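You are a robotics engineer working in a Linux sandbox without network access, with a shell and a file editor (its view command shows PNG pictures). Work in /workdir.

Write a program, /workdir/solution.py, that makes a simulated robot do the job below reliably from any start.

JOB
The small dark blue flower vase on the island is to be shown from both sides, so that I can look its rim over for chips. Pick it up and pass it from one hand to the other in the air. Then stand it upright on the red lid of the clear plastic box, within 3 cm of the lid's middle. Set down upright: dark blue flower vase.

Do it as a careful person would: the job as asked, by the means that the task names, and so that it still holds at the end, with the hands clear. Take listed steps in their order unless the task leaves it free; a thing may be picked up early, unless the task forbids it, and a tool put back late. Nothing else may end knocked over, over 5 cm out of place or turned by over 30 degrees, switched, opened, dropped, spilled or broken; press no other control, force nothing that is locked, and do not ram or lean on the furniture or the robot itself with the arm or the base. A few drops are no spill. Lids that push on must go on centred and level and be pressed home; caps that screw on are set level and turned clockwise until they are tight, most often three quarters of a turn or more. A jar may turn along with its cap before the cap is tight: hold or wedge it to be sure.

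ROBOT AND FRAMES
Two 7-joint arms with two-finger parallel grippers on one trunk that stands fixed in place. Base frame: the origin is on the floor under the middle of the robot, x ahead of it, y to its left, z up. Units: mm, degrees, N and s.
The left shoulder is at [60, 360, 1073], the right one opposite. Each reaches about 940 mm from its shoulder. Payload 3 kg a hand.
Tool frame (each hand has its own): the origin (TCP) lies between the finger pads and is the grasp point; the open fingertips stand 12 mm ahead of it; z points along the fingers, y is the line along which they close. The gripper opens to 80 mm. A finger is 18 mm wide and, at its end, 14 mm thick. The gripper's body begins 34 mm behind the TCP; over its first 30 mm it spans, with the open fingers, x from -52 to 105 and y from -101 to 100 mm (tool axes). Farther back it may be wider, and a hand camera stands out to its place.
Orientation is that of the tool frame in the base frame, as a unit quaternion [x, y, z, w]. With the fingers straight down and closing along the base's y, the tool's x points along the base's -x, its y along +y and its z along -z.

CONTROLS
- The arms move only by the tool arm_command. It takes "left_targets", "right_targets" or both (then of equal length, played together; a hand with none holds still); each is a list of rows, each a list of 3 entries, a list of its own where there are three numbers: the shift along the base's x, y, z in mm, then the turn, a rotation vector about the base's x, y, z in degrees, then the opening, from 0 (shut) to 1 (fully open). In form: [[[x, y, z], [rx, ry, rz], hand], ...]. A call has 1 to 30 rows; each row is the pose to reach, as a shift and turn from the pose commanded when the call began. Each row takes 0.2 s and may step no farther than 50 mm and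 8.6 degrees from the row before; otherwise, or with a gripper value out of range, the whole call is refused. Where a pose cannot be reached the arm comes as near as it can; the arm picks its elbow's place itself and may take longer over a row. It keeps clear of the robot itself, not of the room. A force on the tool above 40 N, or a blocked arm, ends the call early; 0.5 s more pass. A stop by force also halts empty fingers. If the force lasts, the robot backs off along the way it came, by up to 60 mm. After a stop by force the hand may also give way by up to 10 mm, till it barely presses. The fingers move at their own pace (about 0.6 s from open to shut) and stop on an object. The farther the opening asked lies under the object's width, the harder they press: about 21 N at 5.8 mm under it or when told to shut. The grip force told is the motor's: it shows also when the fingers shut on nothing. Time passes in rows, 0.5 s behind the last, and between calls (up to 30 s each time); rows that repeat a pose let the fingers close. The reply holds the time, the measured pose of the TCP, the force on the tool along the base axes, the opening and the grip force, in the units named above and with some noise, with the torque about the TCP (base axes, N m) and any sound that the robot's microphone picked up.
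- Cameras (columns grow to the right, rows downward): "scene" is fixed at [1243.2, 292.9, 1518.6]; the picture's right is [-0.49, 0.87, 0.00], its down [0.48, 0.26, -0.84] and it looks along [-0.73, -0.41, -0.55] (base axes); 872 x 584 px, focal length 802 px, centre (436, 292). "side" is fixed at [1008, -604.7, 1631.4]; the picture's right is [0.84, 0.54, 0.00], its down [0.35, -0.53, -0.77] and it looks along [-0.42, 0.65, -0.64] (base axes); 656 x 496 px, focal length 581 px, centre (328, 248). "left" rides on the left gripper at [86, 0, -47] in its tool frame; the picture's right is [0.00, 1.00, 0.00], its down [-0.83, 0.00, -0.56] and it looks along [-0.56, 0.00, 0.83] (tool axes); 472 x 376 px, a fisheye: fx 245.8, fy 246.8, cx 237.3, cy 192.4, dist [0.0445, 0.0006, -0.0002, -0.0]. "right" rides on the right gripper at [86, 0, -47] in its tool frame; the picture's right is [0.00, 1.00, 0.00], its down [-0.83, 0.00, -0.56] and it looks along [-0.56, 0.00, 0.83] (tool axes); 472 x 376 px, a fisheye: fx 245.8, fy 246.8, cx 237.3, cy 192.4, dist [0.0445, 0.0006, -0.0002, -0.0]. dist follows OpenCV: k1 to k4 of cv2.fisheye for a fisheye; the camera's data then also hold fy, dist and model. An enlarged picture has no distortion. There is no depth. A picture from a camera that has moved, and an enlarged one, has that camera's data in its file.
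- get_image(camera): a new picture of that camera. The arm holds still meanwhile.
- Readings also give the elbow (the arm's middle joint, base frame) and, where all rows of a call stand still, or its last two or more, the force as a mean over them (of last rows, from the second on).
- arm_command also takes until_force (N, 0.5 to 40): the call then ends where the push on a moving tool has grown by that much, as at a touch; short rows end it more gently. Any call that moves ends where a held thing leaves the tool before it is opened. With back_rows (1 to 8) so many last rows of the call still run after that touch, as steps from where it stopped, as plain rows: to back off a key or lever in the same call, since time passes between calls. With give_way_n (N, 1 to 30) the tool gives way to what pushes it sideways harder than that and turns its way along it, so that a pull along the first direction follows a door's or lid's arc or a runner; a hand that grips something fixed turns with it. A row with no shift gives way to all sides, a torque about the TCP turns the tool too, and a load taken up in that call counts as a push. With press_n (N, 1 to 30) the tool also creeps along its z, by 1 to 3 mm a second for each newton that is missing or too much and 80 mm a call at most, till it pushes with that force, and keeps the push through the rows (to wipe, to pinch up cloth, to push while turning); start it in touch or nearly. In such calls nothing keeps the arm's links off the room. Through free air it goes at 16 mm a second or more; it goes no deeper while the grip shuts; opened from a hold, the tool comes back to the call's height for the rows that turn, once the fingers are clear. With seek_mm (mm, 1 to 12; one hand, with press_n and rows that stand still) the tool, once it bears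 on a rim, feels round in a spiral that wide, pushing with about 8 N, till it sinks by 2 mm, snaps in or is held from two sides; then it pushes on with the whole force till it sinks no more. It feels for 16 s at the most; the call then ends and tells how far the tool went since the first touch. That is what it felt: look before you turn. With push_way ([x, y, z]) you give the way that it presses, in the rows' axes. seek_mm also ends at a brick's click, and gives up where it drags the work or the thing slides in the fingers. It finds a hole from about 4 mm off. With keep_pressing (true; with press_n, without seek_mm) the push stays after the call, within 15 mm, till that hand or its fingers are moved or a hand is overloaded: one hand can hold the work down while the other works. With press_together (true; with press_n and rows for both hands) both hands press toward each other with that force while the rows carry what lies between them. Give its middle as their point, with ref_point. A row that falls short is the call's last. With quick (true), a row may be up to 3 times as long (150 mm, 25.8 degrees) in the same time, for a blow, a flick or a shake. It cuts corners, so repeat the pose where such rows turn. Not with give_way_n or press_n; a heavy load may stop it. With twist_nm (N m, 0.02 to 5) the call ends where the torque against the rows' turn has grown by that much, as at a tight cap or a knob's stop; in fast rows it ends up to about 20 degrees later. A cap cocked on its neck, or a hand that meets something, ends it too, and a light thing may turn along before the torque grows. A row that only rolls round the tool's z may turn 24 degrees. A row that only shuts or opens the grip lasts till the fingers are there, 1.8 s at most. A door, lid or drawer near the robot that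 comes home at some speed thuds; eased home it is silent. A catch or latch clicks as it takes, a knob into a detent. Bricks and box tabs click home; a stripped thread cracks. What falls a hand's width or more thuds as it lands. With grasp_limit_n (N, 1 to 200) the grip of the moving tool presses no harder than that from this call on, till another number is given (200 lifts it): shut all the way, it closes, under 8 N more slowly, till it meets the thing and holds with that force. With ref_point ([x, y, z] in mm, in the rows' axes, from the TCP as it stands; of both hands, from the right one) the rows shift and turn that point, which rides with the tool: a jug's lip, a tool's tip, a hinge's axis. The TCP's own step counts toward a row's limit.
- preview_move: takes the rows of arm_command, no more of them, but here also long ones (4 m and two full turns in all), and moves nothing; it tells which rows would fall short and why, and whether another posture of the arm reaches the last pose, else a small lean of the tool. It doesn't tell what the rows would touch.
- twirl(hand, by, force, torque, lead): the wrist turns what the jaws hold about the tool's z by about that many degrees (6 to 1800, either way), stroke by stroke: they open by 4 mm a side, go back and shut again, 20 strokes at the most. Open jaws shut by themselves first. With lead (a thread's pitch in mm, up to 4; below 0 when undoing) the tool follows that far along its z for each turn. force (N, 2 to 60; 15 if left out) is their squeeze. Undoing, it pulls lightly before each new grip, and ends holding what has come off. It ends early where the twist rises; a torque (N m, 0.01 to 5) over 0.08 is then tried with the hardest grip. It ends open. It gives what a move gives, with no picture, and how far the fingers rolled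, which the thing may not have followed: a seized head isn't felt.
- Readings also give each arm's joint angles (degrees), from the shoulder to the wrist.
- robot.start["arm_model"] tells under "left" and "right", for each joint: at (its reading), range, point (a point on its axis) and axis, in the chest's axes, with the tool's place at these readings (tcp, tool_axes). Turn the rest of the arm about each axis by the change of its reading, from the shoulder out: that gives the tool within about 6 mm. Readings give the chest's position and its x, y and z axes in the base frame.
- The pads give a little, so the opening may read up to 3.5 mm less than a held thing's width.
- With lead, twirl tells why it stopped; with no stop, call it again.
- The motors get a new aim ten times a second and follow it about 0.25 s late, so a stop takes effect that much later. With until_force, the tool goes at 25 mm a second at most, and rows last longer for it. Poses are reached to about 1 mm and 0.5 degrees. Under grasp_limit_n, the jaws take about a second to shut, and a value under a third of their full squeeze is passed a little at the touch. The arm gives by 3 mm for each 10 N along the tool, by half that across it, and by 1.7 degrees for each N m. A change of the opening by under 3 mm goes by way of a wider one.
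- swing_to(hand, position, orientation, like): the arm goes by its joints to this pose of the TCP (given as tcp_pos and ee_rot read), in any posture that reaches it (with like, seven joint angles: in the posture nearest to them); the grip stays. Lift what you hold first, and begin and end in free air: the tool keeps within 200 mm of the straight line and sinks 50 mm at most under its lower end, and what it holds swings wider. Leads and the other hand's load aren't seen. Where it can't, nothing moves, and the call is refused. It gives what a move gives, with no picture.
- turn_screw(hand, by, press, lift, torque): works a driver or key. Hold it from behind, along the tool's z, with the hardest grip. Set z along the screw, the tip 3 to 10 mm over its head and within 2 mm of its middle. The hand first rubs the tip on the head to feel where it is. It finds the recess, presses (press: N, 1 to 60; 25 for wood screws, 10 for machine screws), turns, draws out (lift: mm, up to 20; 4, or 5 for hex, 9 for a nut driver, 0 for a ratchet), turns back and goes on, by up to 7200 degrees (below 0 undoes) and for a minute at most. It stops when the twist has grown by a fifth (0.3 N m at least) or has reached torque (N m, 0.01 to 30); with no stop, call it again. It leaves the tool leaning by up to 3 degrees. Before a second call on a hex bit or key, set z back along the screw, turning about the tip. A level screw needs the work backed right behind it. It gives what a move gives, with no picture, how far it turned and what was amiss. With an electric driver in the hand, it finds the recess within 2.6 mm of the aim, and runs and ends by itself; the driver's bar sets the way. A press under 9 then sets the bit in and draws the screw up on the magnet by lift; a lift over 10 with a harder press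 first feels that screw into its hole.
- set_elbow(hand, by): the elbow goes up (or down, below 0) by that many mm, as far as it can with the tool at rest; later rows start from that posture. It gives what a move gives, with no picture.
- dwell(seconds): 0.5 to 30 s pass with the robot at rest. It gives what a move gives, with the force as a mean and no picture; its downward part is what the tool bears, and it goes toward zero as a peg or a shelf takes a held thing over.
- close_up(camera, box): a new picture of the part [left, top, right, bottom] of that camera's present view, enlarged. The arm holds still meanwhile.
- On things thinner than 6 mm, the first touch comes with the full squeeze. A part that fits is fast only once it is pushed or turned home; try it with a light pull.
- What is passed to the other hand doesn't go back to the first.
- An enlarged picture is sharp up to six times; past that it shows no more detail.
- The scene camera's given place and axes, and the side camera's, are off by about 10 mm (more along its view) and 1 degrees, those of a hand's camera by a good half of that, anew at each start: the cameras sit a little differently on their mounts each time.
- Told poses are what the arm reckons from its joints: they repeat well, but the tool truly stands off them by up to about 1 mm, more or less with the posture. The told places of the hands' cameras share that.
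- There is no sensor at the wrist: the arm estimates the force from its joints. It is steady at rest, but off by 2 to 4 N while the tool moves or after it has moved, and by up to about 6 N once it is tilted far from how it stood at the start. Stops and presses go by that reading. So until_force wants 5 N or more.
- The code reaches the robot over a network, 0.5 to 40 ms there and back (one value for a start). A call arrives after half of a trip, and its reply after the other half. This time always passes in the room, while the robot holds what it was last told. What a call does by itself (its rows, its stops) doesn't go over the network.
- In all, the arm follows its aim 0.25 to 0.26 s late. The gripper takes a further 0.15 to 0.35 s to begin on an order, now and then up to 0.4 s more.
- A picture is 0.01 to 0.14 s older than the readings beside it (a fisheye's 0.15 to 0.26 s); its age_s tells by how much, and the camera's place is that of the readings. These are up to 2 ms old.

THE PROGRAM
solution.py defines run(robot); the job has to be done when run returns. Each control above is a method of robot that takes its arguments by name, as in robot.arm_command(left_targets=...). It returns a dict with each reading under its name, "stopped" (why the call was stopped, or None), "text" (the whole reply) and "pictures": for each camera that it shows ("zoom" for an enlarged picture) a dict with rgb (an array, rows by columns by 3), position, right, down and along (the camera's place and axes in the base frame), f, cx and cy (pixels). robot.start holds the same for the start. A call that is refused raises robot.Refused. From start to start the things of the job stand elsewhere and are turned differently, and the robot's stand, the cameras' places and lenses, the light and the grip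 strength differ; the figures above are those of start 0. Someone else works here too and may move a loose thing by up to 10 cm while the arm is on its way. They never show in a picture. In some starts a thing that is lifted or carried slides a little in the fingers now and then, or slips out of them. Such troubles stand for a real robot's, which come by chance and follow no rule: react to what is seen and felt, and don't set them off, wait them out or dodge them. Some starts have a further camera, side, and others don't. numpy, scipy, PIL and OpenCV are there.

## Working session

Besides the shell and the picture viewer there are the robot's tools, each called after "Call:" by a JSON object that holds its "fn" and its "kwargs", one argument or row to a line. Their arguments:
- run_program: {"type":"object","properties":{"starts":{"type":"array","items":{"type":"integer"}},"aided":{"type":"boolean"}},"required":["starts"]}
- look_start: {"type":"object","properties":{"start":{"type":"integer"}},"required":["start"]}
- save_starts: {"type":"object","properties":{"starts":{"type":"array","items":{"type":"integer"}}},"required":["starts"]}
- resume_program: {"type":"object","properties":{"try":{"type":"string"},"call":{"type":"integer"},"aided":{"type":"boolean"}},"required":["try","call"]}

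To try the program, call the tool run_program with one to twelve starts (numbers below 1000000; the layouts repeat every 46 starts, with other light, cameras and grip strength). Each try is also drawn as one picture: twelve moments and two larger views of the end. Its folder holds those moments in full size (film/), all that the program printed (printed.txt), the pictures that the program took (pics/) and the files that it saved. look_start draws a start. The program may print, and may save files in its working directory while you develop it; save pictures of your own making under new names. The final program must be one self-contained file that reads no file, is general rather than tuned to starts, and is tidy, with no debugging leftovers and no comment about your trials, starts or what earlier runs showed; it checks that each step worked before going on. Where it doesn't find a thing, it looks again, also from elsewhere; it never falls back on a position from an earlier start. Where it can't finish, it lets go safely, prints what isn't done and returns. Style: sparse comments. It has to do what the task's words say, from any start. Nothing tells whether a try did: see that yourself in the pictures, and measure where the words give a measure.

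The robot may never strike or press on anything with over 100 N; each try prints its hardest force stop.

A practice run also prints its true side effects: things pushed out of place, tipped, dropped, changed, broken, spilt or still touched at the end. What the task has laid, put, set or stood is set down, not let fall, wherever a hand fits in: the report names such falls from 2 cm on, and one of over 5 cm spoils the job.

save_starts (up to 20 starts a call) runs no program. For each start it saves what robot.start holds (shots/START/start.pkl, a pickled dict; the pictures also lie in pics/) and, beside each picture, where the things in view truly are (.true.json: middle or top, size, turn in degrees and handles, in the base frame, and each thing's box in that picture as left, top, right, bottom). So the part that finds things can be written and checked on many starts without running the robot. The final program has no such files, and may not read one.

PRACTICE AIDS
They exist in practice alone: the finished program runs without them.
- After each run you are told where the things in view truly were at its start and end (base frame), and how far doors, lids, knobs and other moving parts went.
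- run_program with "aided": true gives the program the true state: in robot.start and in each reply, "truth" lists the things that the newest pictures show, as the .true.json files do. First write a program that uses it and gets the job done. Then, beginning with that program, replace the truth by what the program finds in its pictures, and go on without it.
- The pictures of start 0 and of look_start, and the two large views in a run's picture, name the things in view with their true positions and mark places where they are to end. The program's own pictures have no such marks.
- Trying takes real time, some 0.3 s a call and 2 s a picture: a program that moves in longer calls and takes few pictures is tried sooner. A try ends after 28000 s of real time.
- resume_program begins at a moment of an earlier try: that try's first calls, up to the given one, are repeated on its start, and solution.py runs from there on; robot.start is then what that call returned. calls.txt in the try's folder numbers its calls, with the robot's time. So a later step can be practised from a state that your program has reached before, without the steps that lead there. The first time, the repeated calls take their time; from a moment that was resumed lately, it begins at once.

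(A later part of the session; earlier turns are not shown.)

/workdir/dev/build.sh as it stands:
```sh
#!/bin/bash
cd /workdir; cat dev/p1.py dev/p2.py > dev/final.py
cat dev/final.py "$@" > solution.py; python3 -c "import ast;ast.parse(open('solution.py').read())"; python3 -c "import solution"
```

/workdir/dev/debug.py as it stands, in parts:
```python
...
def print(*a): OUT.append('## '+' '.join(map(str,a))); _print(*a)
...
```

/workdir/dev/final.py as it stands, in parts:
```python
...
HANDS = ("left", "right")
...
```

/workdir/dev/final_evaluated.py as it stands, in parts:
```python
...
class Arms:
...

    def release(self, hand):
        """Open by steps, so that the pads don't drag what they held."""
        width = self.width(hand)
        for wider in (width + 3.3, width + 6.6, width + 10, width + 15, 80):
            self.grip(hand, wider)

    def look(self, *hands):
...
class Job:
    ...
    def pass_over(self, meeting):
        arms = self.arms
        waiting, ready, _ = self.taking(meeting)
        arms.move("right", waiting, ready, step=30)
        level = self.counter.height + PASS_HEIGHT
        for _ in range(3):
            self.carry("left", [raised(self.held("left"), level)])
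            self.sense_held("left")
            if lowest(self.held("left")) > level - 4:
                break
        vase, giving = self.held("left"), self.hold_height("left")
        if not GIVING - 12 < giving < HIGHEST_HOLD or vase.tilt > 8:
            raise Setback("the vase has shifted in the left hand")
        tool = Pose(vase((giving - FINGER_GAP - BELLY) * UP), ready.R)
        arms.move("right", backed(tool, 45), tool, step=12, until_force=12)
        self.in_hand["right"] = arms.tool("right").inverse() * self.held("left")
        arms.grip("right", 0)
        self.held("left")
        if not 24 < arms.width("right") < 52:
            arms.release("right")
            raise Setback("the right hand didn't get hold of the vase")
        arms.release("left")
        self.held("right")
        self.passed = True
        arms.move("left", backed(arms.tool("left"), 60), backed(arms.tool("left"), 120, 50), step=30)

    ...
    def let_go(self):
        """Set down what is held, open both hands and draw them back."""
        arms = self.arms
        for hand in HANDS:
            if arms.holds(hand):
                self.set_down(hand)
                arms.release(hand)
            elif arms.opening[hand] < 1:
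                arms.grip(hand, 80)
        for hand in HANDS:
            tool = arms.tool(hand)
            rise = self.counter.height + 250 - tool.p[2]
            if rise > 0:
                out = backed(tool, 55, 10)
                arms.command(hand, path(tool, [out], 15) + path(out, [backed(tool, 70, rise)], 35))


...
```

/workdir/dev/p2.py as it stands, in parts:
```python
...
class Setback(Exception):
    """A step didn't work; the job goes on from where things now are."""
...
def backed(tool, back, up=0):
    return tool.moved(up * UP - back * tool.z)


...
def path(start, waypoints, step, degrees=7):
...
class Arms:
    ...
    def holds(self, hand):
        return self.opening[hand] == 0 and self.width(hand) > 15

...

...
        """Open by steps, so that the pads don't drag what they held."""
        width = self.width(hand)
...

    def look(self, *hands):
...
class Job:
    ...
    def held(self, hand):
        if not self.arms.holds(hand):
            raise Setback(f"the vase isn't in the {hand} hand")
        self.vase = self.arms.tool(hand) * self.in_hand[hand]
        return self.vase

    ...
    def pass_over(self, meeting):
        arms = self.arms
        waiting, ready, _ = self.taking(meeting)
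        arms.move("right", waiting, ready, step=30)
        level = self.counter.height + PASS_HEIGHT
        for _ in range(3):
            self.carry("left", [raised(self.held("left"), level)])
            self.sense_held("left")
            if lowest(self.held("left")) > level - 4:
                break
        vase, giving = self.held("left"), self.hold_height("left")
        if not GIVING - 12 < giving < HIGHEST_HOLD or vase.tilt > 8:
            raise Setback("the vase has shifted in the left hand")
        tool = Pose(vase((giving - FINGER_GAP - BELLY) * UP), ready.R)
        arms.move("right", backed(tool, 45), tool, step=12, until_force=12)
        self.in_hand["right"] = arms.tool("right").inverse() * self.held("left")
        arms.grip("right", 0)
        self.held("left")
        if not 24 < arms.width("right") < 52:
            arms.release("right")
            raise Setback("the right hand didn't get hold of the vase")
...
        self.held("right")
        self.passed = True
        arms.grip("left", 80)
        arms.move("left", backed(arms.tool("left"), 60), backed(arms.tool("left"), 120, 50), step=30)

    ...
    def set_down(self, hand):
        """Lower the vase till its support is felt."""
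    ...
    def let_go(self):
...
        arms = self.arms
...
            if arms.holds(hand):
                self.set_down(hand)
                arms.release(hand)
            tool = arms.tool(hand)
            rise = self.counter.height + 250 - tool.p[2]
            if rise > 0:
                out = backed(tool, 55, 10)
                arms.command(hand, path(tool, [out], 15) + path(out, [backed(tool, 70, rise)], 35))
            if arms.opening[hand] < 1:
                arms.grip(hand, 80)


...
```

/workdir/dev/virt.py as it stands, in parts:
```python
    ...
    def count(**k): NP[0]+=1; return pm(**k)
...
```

Call:
{"fn": "run_program", "kwargs": {
  "starts": [48,47,87,66],
  "aided": true
}}

```text
start 48: the program ran to its end; ended at 156 s after 153 calls; force stops 0; side effects: none; picture: runs/053_start48/film.png
truly, at the start (base frame, mm): dark blue bud vase middle [860.0, -10.0, 972.0], turned -90.0 degrees; lid middle [820.0, -260.0, 973.0], turned -90.0 degrees; food box middle [820.0, -260.0, 944.0], turned -90.0 degrees
truly, at the end (base frame, mm): dark blue bud vase middle [819.0, -259.0, 1036.0], turned -127.0 degrees; lid middle [820.0, -260.0, 973.0], turned -90.0 degrees; vent key middle [781.0, -502.0, 920.0], slid to -0.0 (shut 0.0, open 2.0); food box middle [820.0, -260.0, 944.0], turned -90.0 degrees
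truly, parts that move: vent key slides from 0 (shut) to 2 (open) mm: -0 at the start, -0 to -0 on the way, -0 at the end; island spoon drawer slides from 0 (shut) to 360 (open) mm: 0 at the start, 0 to 0 on the way, 0 at the end; island utensil drawer slides from 0 (shut) to 360 (open) mm: 0 at the start, 0 to 0 on the way, 0 at the end
right first: True
right first: True
Done: the vase went from hand to hand and stands on the lid.

start 47: the program ran to its end; ended at 148 s after 130 calls; force stops 0; side effects: none; picture: runs/053_start47/film.png
truly, at the start (base frame, mm): dark blue bud vase middle [860.0, 16.0, 972.0], turned -90.0 degrees; lid middle [820.0, -234.0, 973.0], turned -90.0 degrees; food box middle [820.0, -234.0, 944.0], turned -90.0 degrees
truly, at the end (base frame, mm): dark blue bud vase middle [818.0, -239.0, 1036.0], turned -110.0 degrees; lid middle [820.0, -234.0, 973.0], turned -90.0 degrees; vent key middle [781.0, -502.0, 920.0], slid to -0.0 (shut 0.0, open 2.0); food box middle [820.0, -234.0, 944.0], turned -90.0 degrees
truly, parts that move: vent key slides from 0 (shut) to 2 (open) mm: -0 at the start, -0 to -0 on the way, -0 at the end; island spoon drawer slides from 0 (shut) to 360 (open) mm: 0 at the start, 0 to 0 on the way, 0 at the end; island utensil drawer slides from 0 (shut) to 360 (open) mm: 0 at the start, 0 to 0 on the way, 0 at the end
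right first: True
Done: the vase went from hand to hand and stands on the lid.

start 87: the program ran to its end; ended at 155 s after 134 calls; force stops 0; side effects: none; picture: runs/053_start87/film.png
truly, at the start (base frame, mm): dark blue bud vase middle [860.0, -47.0, 972.0], turned -90.0 degrees; lid middle [820.0, -297.0, 973.0], turned -90.0 degrees; food box middle [820.0, -297.0, 944.0], turned -90.0 degrees
truly, at the end (base frame, mm): dark blue bud vase middle [819.0, -296.0, 1036.0], turned -113.0 degrees; lid middle [820.0, -297.0, 973.0], turned -90.0 degrees; vent key middle [781.0, -552.0, 920.0], slid to -0.0 (shut 0.0, open 2.0); food box middle [820.0, -297.0, 944.0], turned -90.0 degrees
truly, parts that move: island spoon drawer slides from 0 (shut) to 360 (open) mm: 0 at the start, 0 to 0 on the way, 0 at the end; island utensil drawer slides from 0 (shut) to 360 (open) mm: 0 at the start, 0 to 0 on the way, 0 at the end; vent key slides from 0 (shut) to 2 (open) mm: -0 at the start, -0 to -0 on the way, -0 at the end
right first: True
Done: the vase went from hand to hand and stands on the lid.

start 66: the program ran to its end; ended at 150 s after 132 calls; force stops 0; side effects: none; picture: runs/053_start66/film.png
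truly, at the start (base frame, mm): dark blue bud vase middle [810.0, -22.0, 972.0], turned -90.0 degrees; lid middle [770.0, -272.0, 973.0], turned -90.0 degrees; food box middle [770.0, -272.0, 944.0], turned -90.0 degrees
truly, at the end (base frame, mm): dark blue bud vase middle [770.0, -267.0, 1036.0], turned -109.0 degrees; lid middle [770.0, -272.0, 973.0], turned -90.0 degrees; vent key middle [731.0, -552.0, 920.0], slid to -0.0 (shut 0.0, open 2.0); food box middle [770.0, -272.0, 944.0], turned -90.0 degrees
truly, parts that move: vent key slides from 0 (shut) to 2 (open) mm: -0 at the start, -0 to -0 on the way, -0 at the end; island spoon drawer slides from 0 (shut) to 360 (open) mm: 0 at the start, 0 to 0 on the way, 0 at the end; island utensil drawer slides from 0 (shut) to 360 (open) mm: 0 at the start, 0 to 0 on the way, 0 at the end
right first: True
Done: the vase went from hand to hand and stands on the lid.
```

```bash
cd /workdir && dev/build.sh && md5sum solution.py
```

```text
e8bf3498d957102a2c9a95f6e9789296  solution.py
```

```bash
cd /workdir && cmp dev/p2.py dev/p2_v4.py && python3 - <<'E'
s=open('dev/p2.py').read()
def rep(a,b):
    global s
    assert s.count(a)==1,a
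    s=s.replace(a,b)
rep('''    def release(self, hand):
        """Open by steps, so that the pads don't drag what they held."""
        width = self.width(hand)
        for wider in (width + 3.3, width + 6.6, width + 10, width + 15, 80):
            self.grip(hand, wider)
''','''    def release(self, hand, steps=(3.3, 6.6, 10, 15, 80)):
        """Open by steps, so that the pads don't drag what they held."""
        width = self.width(hand)
        for step in steps:
            self.grip(hand, width + step)
''')
rep('''        arms.release("left")
        self.held("right")
        self.passed = True
''','''        arms.release("left", steps=(3.3, 6.6))
        self.held("right")
        self.passed = True
        arms.grip("left", 80)
''')
rep('''        """Set down what is held, open both hands and draw them back."""
        arms = self.arms
        for hand in HANDS:
            if arms.holds(hand):
                self.set_down(hand)
                arms.release(hand)
            elif arms.opening[hand] < 1:
                arms.grip(hand, 80)
        for hand in HANDS:
            tool = arms.tool(hand)
''','''        """Set down what is held and draw back; an empty hand opens only once it is clear of the other."""
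        arms = self.arms
        apart = np.linalg.norm(arms.tool("left").p - arms.tool("right").p) > 60
        for hand in sorted(HANDS, key=arms.holds, reverse=bool(apart)):
            if arms.holds(hand):
                self.set_down(hand)
                arms.release(hand)
            tool = arms.tool(hand)
''')
rep('''path(out, [backed(tool, 70, rise)], 35))
''','''path(out, [backed(tool, 70, rise)], 35))
            if arms.opening[hand] < 1:
                arms.grip(hand, 80)
''')
open('dev/p2.py','w').write(s)
E
cat > dev/fumble.py <<'E'

# ---- development only: one deliberate fumble at the pass, to exercise the recovery
_grip=Arms.grip; DONE=[False]
def grip(self,hand,width):
    j=JOB[0]; near=np.linalg.norm(self.tool('left').p-self.tool('right').p)<40
    mode=int(abs(self.robot.start['left_tcp_pos'][0])*10)%4
    if near and not DONE[0]:
        if mode==0 and hand=='left' and width>0:
            DONE[0]=True; print('FUMBLE: falls through the right hand as the left opens')
            _grip(self,'right',46); _grip(self,'left',width+3); _grip(self,'right',0); return
        if mode==1 and hand=='right' and width==0:
            DONE[0]=True; print('FUMBLE: left loses it just before the right shuts')
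            _grip(self,'left',36); _grip(self,'left',0)
        if mode==2 and hand=='right' and width==0:
            DONE[0]=True; print('FUMBLE: the right hand is stopped round the vase')
            raise Setback('of a test')
        if mode==3 and hand=='right' and width==0:
            DONE[0]=True; print('FUMBLE: left loses it while the right is open round it')
            _grip(self,'left',36); _grip(self,'left',0); j.held('left')
    _grip(self,hand,width)
Arms.grip=grip
E
dev/build.sh dev/debug.py dev/fumble.py; awk 'length>110{print FILENAME": "FNR}' dev/final.py; diff dev/final_evaluated.py dev/final.py
```

```text
626c626
<     def release(self, hand):
---
>     def release(self, hand, steps=(3.3, 6.6, 10, 15, 80)):
629,630c629,630
<         for wider in (width + 3.3, width + 6.6, width + 10, width + 15, 80):
<             self.grip(hand, wider)
---
>         for step in steps:
>             self.grip(hand, width + step)
1017c1017
<         arms.release("left")
---
>         arms.release("left", steps=(3.3, 6.6))
1019a1020
>         arms.grip("left", 80)
1054c1055
<         """Set down what is held, open both hands and draw them back."""
---
>         """Set down what is held and draw back; an empty hand opens only once it is clear of the other."""
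1056c1057,1058
<         for hand in HANDS:
---
>         apart = np.linalg.norm(arms.tool("left").p - arms.tool("right").p) > 60
>         for hand in sorted(HANDS, key=arms.holds, reverse=bool(apart)):
1060,1062d1061
<             elif arms.opening[hand] < 1:
<                 arms.grip(hand, 80)
<         for hand in HANDS:
1067a1067,1068
>             if arms.opening[hand] < 1:
>                 arms.grip(hand, 80)
```

Call:
{"fn": "run_program", "kwargs": {
  "starts": [70013,70001,201,203,206,209,212,215,218,221],
  "aided": true
}}

```text
start 70013: the program ran to its end; ended at 173 s after 152 calls; force stops 0; side effects: none; picture: runs/054_start70013/film.png
truly, at the start (base frame, mm): dark blue bud vase middle [860.0, 16.0, 972.0], turned -90.0 degrees; lid middle [820.0, -234.0, 973.0], turned -90.0 degrees
truly, at the end (base frame, mm): dark blue bud vase middle [819.0, -238.0, 1036.0], turned -151.0 degrees; lid middle [820.0, -234.0, 973.0], turned -90.0 degrees; vent key middle [781.0, -502.0, 920.0], slid to -0.0 (shut 0.0, open 2.0); food box middle [820.0, -234.0, 944.0], turned -90.0 degrees
truly, parts that move: vent key slides from 0 (shut) to 2 (open) mm: -0 at the start, -0 to -0 on the way, -0 at the end; island utensil drawer slides from 0 (shut) to 360 (open) mm: 0 at the start, 0 to 0 on the way, 0 at the end; island spoon drawer slides from 0 (shut) to 360 (open) mm: 0 at the start, 0 to 0 on the way, 0 at the end
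FUMBLE: the right hand is stopped round the vase
Looking again, as of a test.
Done: the vase went from hand to hand and stands on the lid.

start 70001: the program ran to its end; ended at 165 s after 147 calls; force stops 0; side effects: none; picture: runs/054_start70001/film.png
truly, at the start (base frame, mm): dark blue bud vase middle [810.0, 241.0, 972.0], turned -90.0 degrees; lid middle [770.0, -9.0, 973.0], turned -90.0 degrees; food box middle [770.0, -9.0, 944.0], turned -90.0 degrees
truly, at the end (base frame, mm): dark blue bud vase middle [773.0, -2.0, 1036.0], turned -177.0 degrees; lid middle [770.0, -9.0, 973.0], turned -90.0 degrees; food box middle [770.0, -9.0, 944.0], turned -90.0 degrees
truly, parts that move: island utensil drawer slides from 0 (shut) to 360 (open) mm: 0 at the start, 0 to 0 on the way, 0 at the end
FUMBLE: left loses it while the right is open round it
Looking again, as the vase isn't in the left hand.
Done: the vase went from hand to hand and stands on the lid.

start 201: the program ran to its end; ended at 156 s after 130 calls; force stops 0; side effects: none; picture: runs/054_start201/film.png
truly, at the start (base frame, mm): dark blue bud vase middle [717.0, 50.0, 972.0], turned -90.0 degrees; lid middle [677.0, -200.0, 973.0], turned -90.0 degrees; food box middle [677.0, -200.0, 944.0], turned -90.0 degrees
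truly, at the end (base frame, mm): dark blue bud vase middle [674.0, -196.0, 1036.0], turned -122.0 degrees; lid middle [677.0, -200.0, 973.0], turned -90.0 degrees; vent key middle [681.0, -602.0, 920.0], slid to -0.0 (shut 0.0, open 2.0); food box middle [677.0, -200.0, 944.0], turned -90.0 degrees
truly, parts that move: vent key slides from 0 (shut) to 2 (open) mm: -0 at the start, -0 to -0 on the way, -0 at the end; island utensil drawer slides from 0 (shut) to 360 (open) mm: 0 at the start, 0 to 0 on the way, 0 at the end; island spoon drawer slides from 0 (shut) to 360 (open) mm: 0 at the start, 0 to 0 on the way, 0 at the end
FUMBLE: left loses it just before the right shuts
Looking again, as the vase isn't in the left hand.
Done: the vase went from hand to hand and stands on the lid.

start 203: the program ran to its end; ended at 369 s after 766 calls; force stops 0; side effects: none; picture: runs/054_start203/film.png
truly, at the start (base frame, mm): dark blue bud vase middle [915.0, 100.0, 972.0], turned -90.0 degrees; lid middle [875.0, -150.0, 973.0], turned -90.0 degrees
truly, at the end (base frame, mm): dark blue bud vase middle [814.0, 103.0, 972.0], turned -178.0 degrees; lid middle [875.0, -150.0, 973.0], turned -90.0 degrees; food box middle [875.0, -150.0, 944.0], turned -90.0 degrees
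truly, parts that move: island utensil drawer slides from 0 (shut) to 360 (open) mm: 0 at the start, 0 to 0 on the way, 0 at the end; island spoon drawer slides from 0 (shut) to 360 (open) mm: 0 at the start, 0 to 0 on the way, 0 at the end; vent key slides from 0 (shut) to 2 (open) mm: -0 at the start, -0 to -0 on the way, -0 at the end
FUMBLE: left loses it just before the right shuts
Looking again, as the vase isn't in the left hand.
Looking again, as the vase isn't in the left hand.
Going on from here, as the left hand fell short.
Looking again, as the left hand was stopped: stopped in row 3 (left hand): the arm was blocked (hand on something outside); the commanded pose is now the measured one.
Going on from here, as the left hand fell short.
Looking again, as the left hand was stopped: stopped in row 3 (left hand): the arm was blocked; the commanded pose is now the measured one.
Going on from here, as the left hand fell short.
Looking again, as the left hand was stopped: stopped in row 3 (left hand): the arm was blocked (hand on something outside); the commanded pose is now the measured one.
Going on from here, as the left hand fell short.
Looking again, as the left hand was stopped: stopped in row 3 (left hand): the arm was blocked; the commanded pose is now the measured one.
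Going on from here, as the left hand fell short.
Looking again, as the left hand was stopped: stopped in row 3 (left hand): the arm was blocked; the commanded pose is now the measured one.
Going on from here, as the left hand fell short.
Looking again, as the left hand was stopped: stopped in row 3 (left hand): the arm was blocked (hand on something outside); the commanded pose is now the measured one.
Going on from here, as the left hand fell short.
Not done: passing the vase over and placing it, as it didn't work in ten attempts.

start 206: the program ran to its end; ended at 148 s after 124 calls; force stops 0; side effects: none; picture: runs/054_start206/film.png
truly, at the start (base frame, mm): dark blue bud vase middle [760.0, 118.0, 972.0], turned -90.0 degrees; lid middle [720.0, -132.0, 973.0], turned -90.0 degrees; food box middle [720.0, -132.0, 944.0], turned -90.0 degrees
truly, at the end (base frame, mm): dark blue bud vase middle [722.0, -125.0, 1036.0], turned -148.0 degrees; lid middle [720.0, -132.0, 973.0], turned -90.0 degrees; food box middle [720.0, -132.0, 944.0], turned -90.0 degrees; vent key middle [681.0, -602.0, 920.0], slid to -0.0 (shut 0.0, open 2.0)
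truly, parts that move: vent key slides from 0 (shut) to 2 (open) mm: -0 at the start, -0 to -0 on the way, -0 at the end; island utensil drawer slides from 0 (shut) to 360 (open) mm: 0 at the start, 0 to 0 on the way, 0 at the end
FUMBLE: left loses it while the right is open round it
Looking again, as the vase isn't in the left hand.
Done: the vase went from hand to hand and stands on the lid.

start 209: the program ran to its end; ended at 180 s after 156 calls; force stops 0; side effects: none; picture: runs/054_start209/film.png
truly, at the start (base frame, mm): dark blue bud vase middle [760.0, 248.0, 972.0], turned -90.0 degrees; lid middle [720.0, -2.0, 973.0], turned -90.0 degrees; food box middle [720.0, -2.0, 944.0], turned -90.0 degrees
truly, at the end (base frame, mm): dark blue bud vase middle [723.0, 4.0, 1036.0], turned -165.0 degrees; lid middle [720.0, -2.0, 973.0], turned -90.0 degrees; food box middle [720.0, -2.0, 944.0], turned -90.0 degrees
truly, parts that move: island utensil drawer slides from 0 (shut) to 360 (open) mm: 0 at the start, 0 to 0 on the way, 0 at the end
FUMBLE: falls through the right hand as the left opens
Looking again, as the vase isn't in the right hand.
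Done: the vase went from hand to hand and stands on the lid.

start 212: the program ran to its end; ended at 161 s after 142 calls; force stops 0; side effects: none; picture: runs/054_start212/film.png
truly, at the start (base frame, mm): dark blue bud vase middle [750.0, 150.0, 972.0], turned -90.0 degrees; lid middle [710.0, -100.0, 973.0], turned -90.0 degrees; food box middle [710.0, -100.0, 944.0], turned -90.0 degrees
truly, at the end (base frame, mm): dark blue bud vase middle [697.0, -95.0, 1036.0], turned -161.0 degrees; lid middle [710.0, -100.0, 973.0], turned -90.0 degrees; vent key middle [731.0, -502.0, 920.0], slid to -0.0 (shut 0.0, open 2.0); food box middle [710.0, -100.0, 944.0], turned -90.0 degrees
truly, parts that move: island utensil drawer slides from 0 (shut) to 360 (open) mm: 0 at the start, 0 to 0 on the way, 0 at the end; island spoon drawer slides from 0 (shut) to 360 (open) mm: 0 at the start, 0 to 0 on the way, 0 at the end; vent key slides from 0 (shut) to 2 (open) mm: -0 at the start, -0 to -0 on the way, -0 at the end
FUMBLE: left loses it while the right is open round it
Looking again, as the vase isn't in the left hand.
Done: the vase went from hand to hand and stands on the lid.

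start 215: the program ran to its end; ended at 347 s after 754 calls; force stops 1, the hardest at 40 N; side effects: none; picture: runs/054_start215/film.png
truly, at the start (base frame, mm): dark blue bud vase middle [810.0, 182.0, 972.0], turned -90.0 degrees; lid middle [770.0, -68.0, 973.0], turned -90.0 degrees; food box middle [770.0, -68.0, 944.0], turned -90.0 degrees; vent key middle [731.0, -502.0, 920.0], slid to -0.0 (shut 0.0, open 2.0)
truly, at the end (base frame, mm): dark blue bud vase middle [829.0, 347.0, 972.0], turned 145.0 degrees; lid middle [770.0, -68.0, 973.0], turned -90.0 degrees; food box middle [770.0, -68.0, 944.0], turned -90.0 degrees; glass paperweight middle [1000.0, 52.0, 954.0], turned -90.0 degrees
truly, parts that move: vent key slides from 0 (shut) to 2 (open) mm: -0 at the start, -0 to -0 on the way, -0 at the end; island utensil drawer slides from 0 (shut) to 360 (open) mm: 0 at the start, 0 to 0 on the way, 0 at the end; island towel drawer slides from 0 (shut) to 360 (open) mm: -0 at the start, -0 to -0 on the way, -0 at the end
FUMBLE: falls through the right hand as the left opens
Looking again, as the vase isn't in the right hand.
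Going on from here, as the left hand fell short.
Looking again, as the left hand was stopped: stopped in row 3 (left hand): the arm was blocked; the commanded pose is now the measured one.
Going on from here, as the left hand fell short.
Looking again, as the left hand was stopped: stopped in row 2 (left hand): the arm was blocked; the commanded pose is now the measured one.
Going on from here, as the left hand fell short.
Looking again, as the left hand was stopped: stopped in row 3 (left hand): the arm was blocked; the commanded pose is now the measured one.
Going on from here, as the left hand fell short.
Looking again, as the left hand was stopped: stopped in row 3 (left hand): the arm was blocked (forearm on something outside); the commanded pose is now the measured one.
Going on from here, as the left hand fell short.
Looking again, as the left hand was stopped: stopped in row 2 (left hand): the arm was blocked; the commanded pose is now the measured one.
Going on from here, as the left hand fell short.
Looking again, as the left hand was stopped: stopped in row 2 (left hand): the arm was blocked; the commanded pose is now the measured one.
Going on from here, as the left hand fell short.
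Looking again, as the left hand was stopped: stopped in row 4 (left hand): the force on the tool passed its limit at 40 N (the readings are from after the stop); the commanded pose is now the measured one.
Going on from here, as the left hand fell short.
Not done: passing the vase over and placing it, as it didn't work in ten attempts.

start 218: the program ran to its end; ended at 159 s after 127 calls; force stops 0; side effects: none; picture: runs/054_start218/film.png
truly, at the start (base frame, mm): dark blue bud vase middle [760.0, 242.0, 972.0], turned -90.0 degrees; lid middle [720.0, -8.0, 973.0], turned -90.0 degrees
truly, at the end (base frame, mm): dark blue bud vase middle [724.0, -5.0, 1036.0], turned -169.0 degrees; lid middle [720.0, -8.0, 973.0], turned -90.0 degrees; food box middle [720.0, -8.0, 944.0], turned -90.0 degrees
truly, parts that move: island utensil drawer slides from 0 (shut) to 360 (open) mm: 0 at the start, 0 to 0 on the way, 0 at the end
FUMBLE: falls through the right hand as the left opens
Looking again, as the vase isn't in the right hand.
Done: the vase went from hand to hand and stands on the lid.

start 221: the program ran to its end; ended at 165 s after 149 calls; force stops 0; side effects: none; picture: runs/054_start221/film.png
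truly, at the start (base frame, mm): dark blue bud vase middle [860.0, 174.0, 972.0], turned -90.0 degrees; lid middle [820.0, -76.0, 973.0], turned -90.0 degrees; food box middle [820.0, -76.0, 944.0], turned -90.0 degrees
truly, at the end (base frame, mm): dark blue bud vase middle [819.0, -74.0, 1036.0], turned -150.0 degrees; lid middle [820.0, -76.0, 973.0], turned -90.0 degrees; food box middle [820.0, -76.0, 944.0], turned -90.0 degrees; vent key middle [781.0, -552.0, 920.0], slid to -0.0 (shut 0.0, open 2.0)
truly, parts that move: vent key slides from 0 (shut) to 2 (open) mm: -0 at the start, -0 to -0 on the way, -0 at the end; island utensil drawer slides from 0 (shut) to 360 (open) mm: 0 at the start, 0 to 0 on the way, 0 at the end; island spoon drawer slides from 0 (shut) to 360 (open) mm: 0 at the start, 0 to 0 on the way, 0 at the end
FUMBLE: left loses it while the right is open round it
Looking again, as the vase isn't in the left hand.
Done: the vase went from hand to hand and stands on the lid.
```

```bash
cd /workdir && dev/build.sh && md5sum solution.py
```

```text
da275039743ca77751cacfbbe1cd8b10  solution.py
```

```bash
cd /workdir; ls; ls dev; ls runs | tail -30; cat dev/build.sh; md5sum solution.py dev/final_evaluated.py
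```

```text
dev
pics
runs
shots
solution.py
start0
M0.pkl
M1.pkl
M2.pkl
aided1.py
base.py
build.sh
cal0.py
cal1.py
cam.py
cfg.py
debug.py
drop.py
exp_rel.py
far.py
final.py
final_evaluated.py
fing.py
fing2.py
fumble.py
holds.py
kin.py
m1.png
m2.png
mont.py
moves.py
off.py
ov.py
p1.py
p1_v1.py
p1_v2.py
p1_v3.py
p1_v4.py
p2.py
p2_v1.py
p2_v2.py
p2_v3.py
p2_v4.py
pass_views.png
prof.py
rel.py
replay.py
rfirst.py
showlog.py
slides.py
stub.py
summ.py
t1.py
t10.py
t11.py
t2.py
t3.py
t4.py
t5.py
t6.py
t7.py
t8.py
t9.py
tip.py
v.png
virt.py
virt2.py
vis.py
037_start70013
038_start70013
039_start70013
040_start70013
041_start70013
042_start70013
043_start70013
044_start70013
045_start70013
046_start70013
047_start70001
048_start81219
049_start70013
050_start70013
051_start70013
052_start70013
053_start47
053_start48
053_start66
053_start87
054_start201
054_start203
054_start206
054_start209
054_start212
054_start215
054_start218
054_start221
054_start70001
054_start70013
#!/bin/bash
cd /workdir; cat dev/p1.py dev/p2.py > dev/final.py
cat dev/final.py "$@" > solution.py; python3 -c "import ast;ast.parse(open('solution.py').read())"; python3 -c "import solution"
da275039743ca77751cacfbbe1cd8b10  solution.py
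e8bf3498d957102a2c9a95f6e9789296  dev/final_evaluated.py
```

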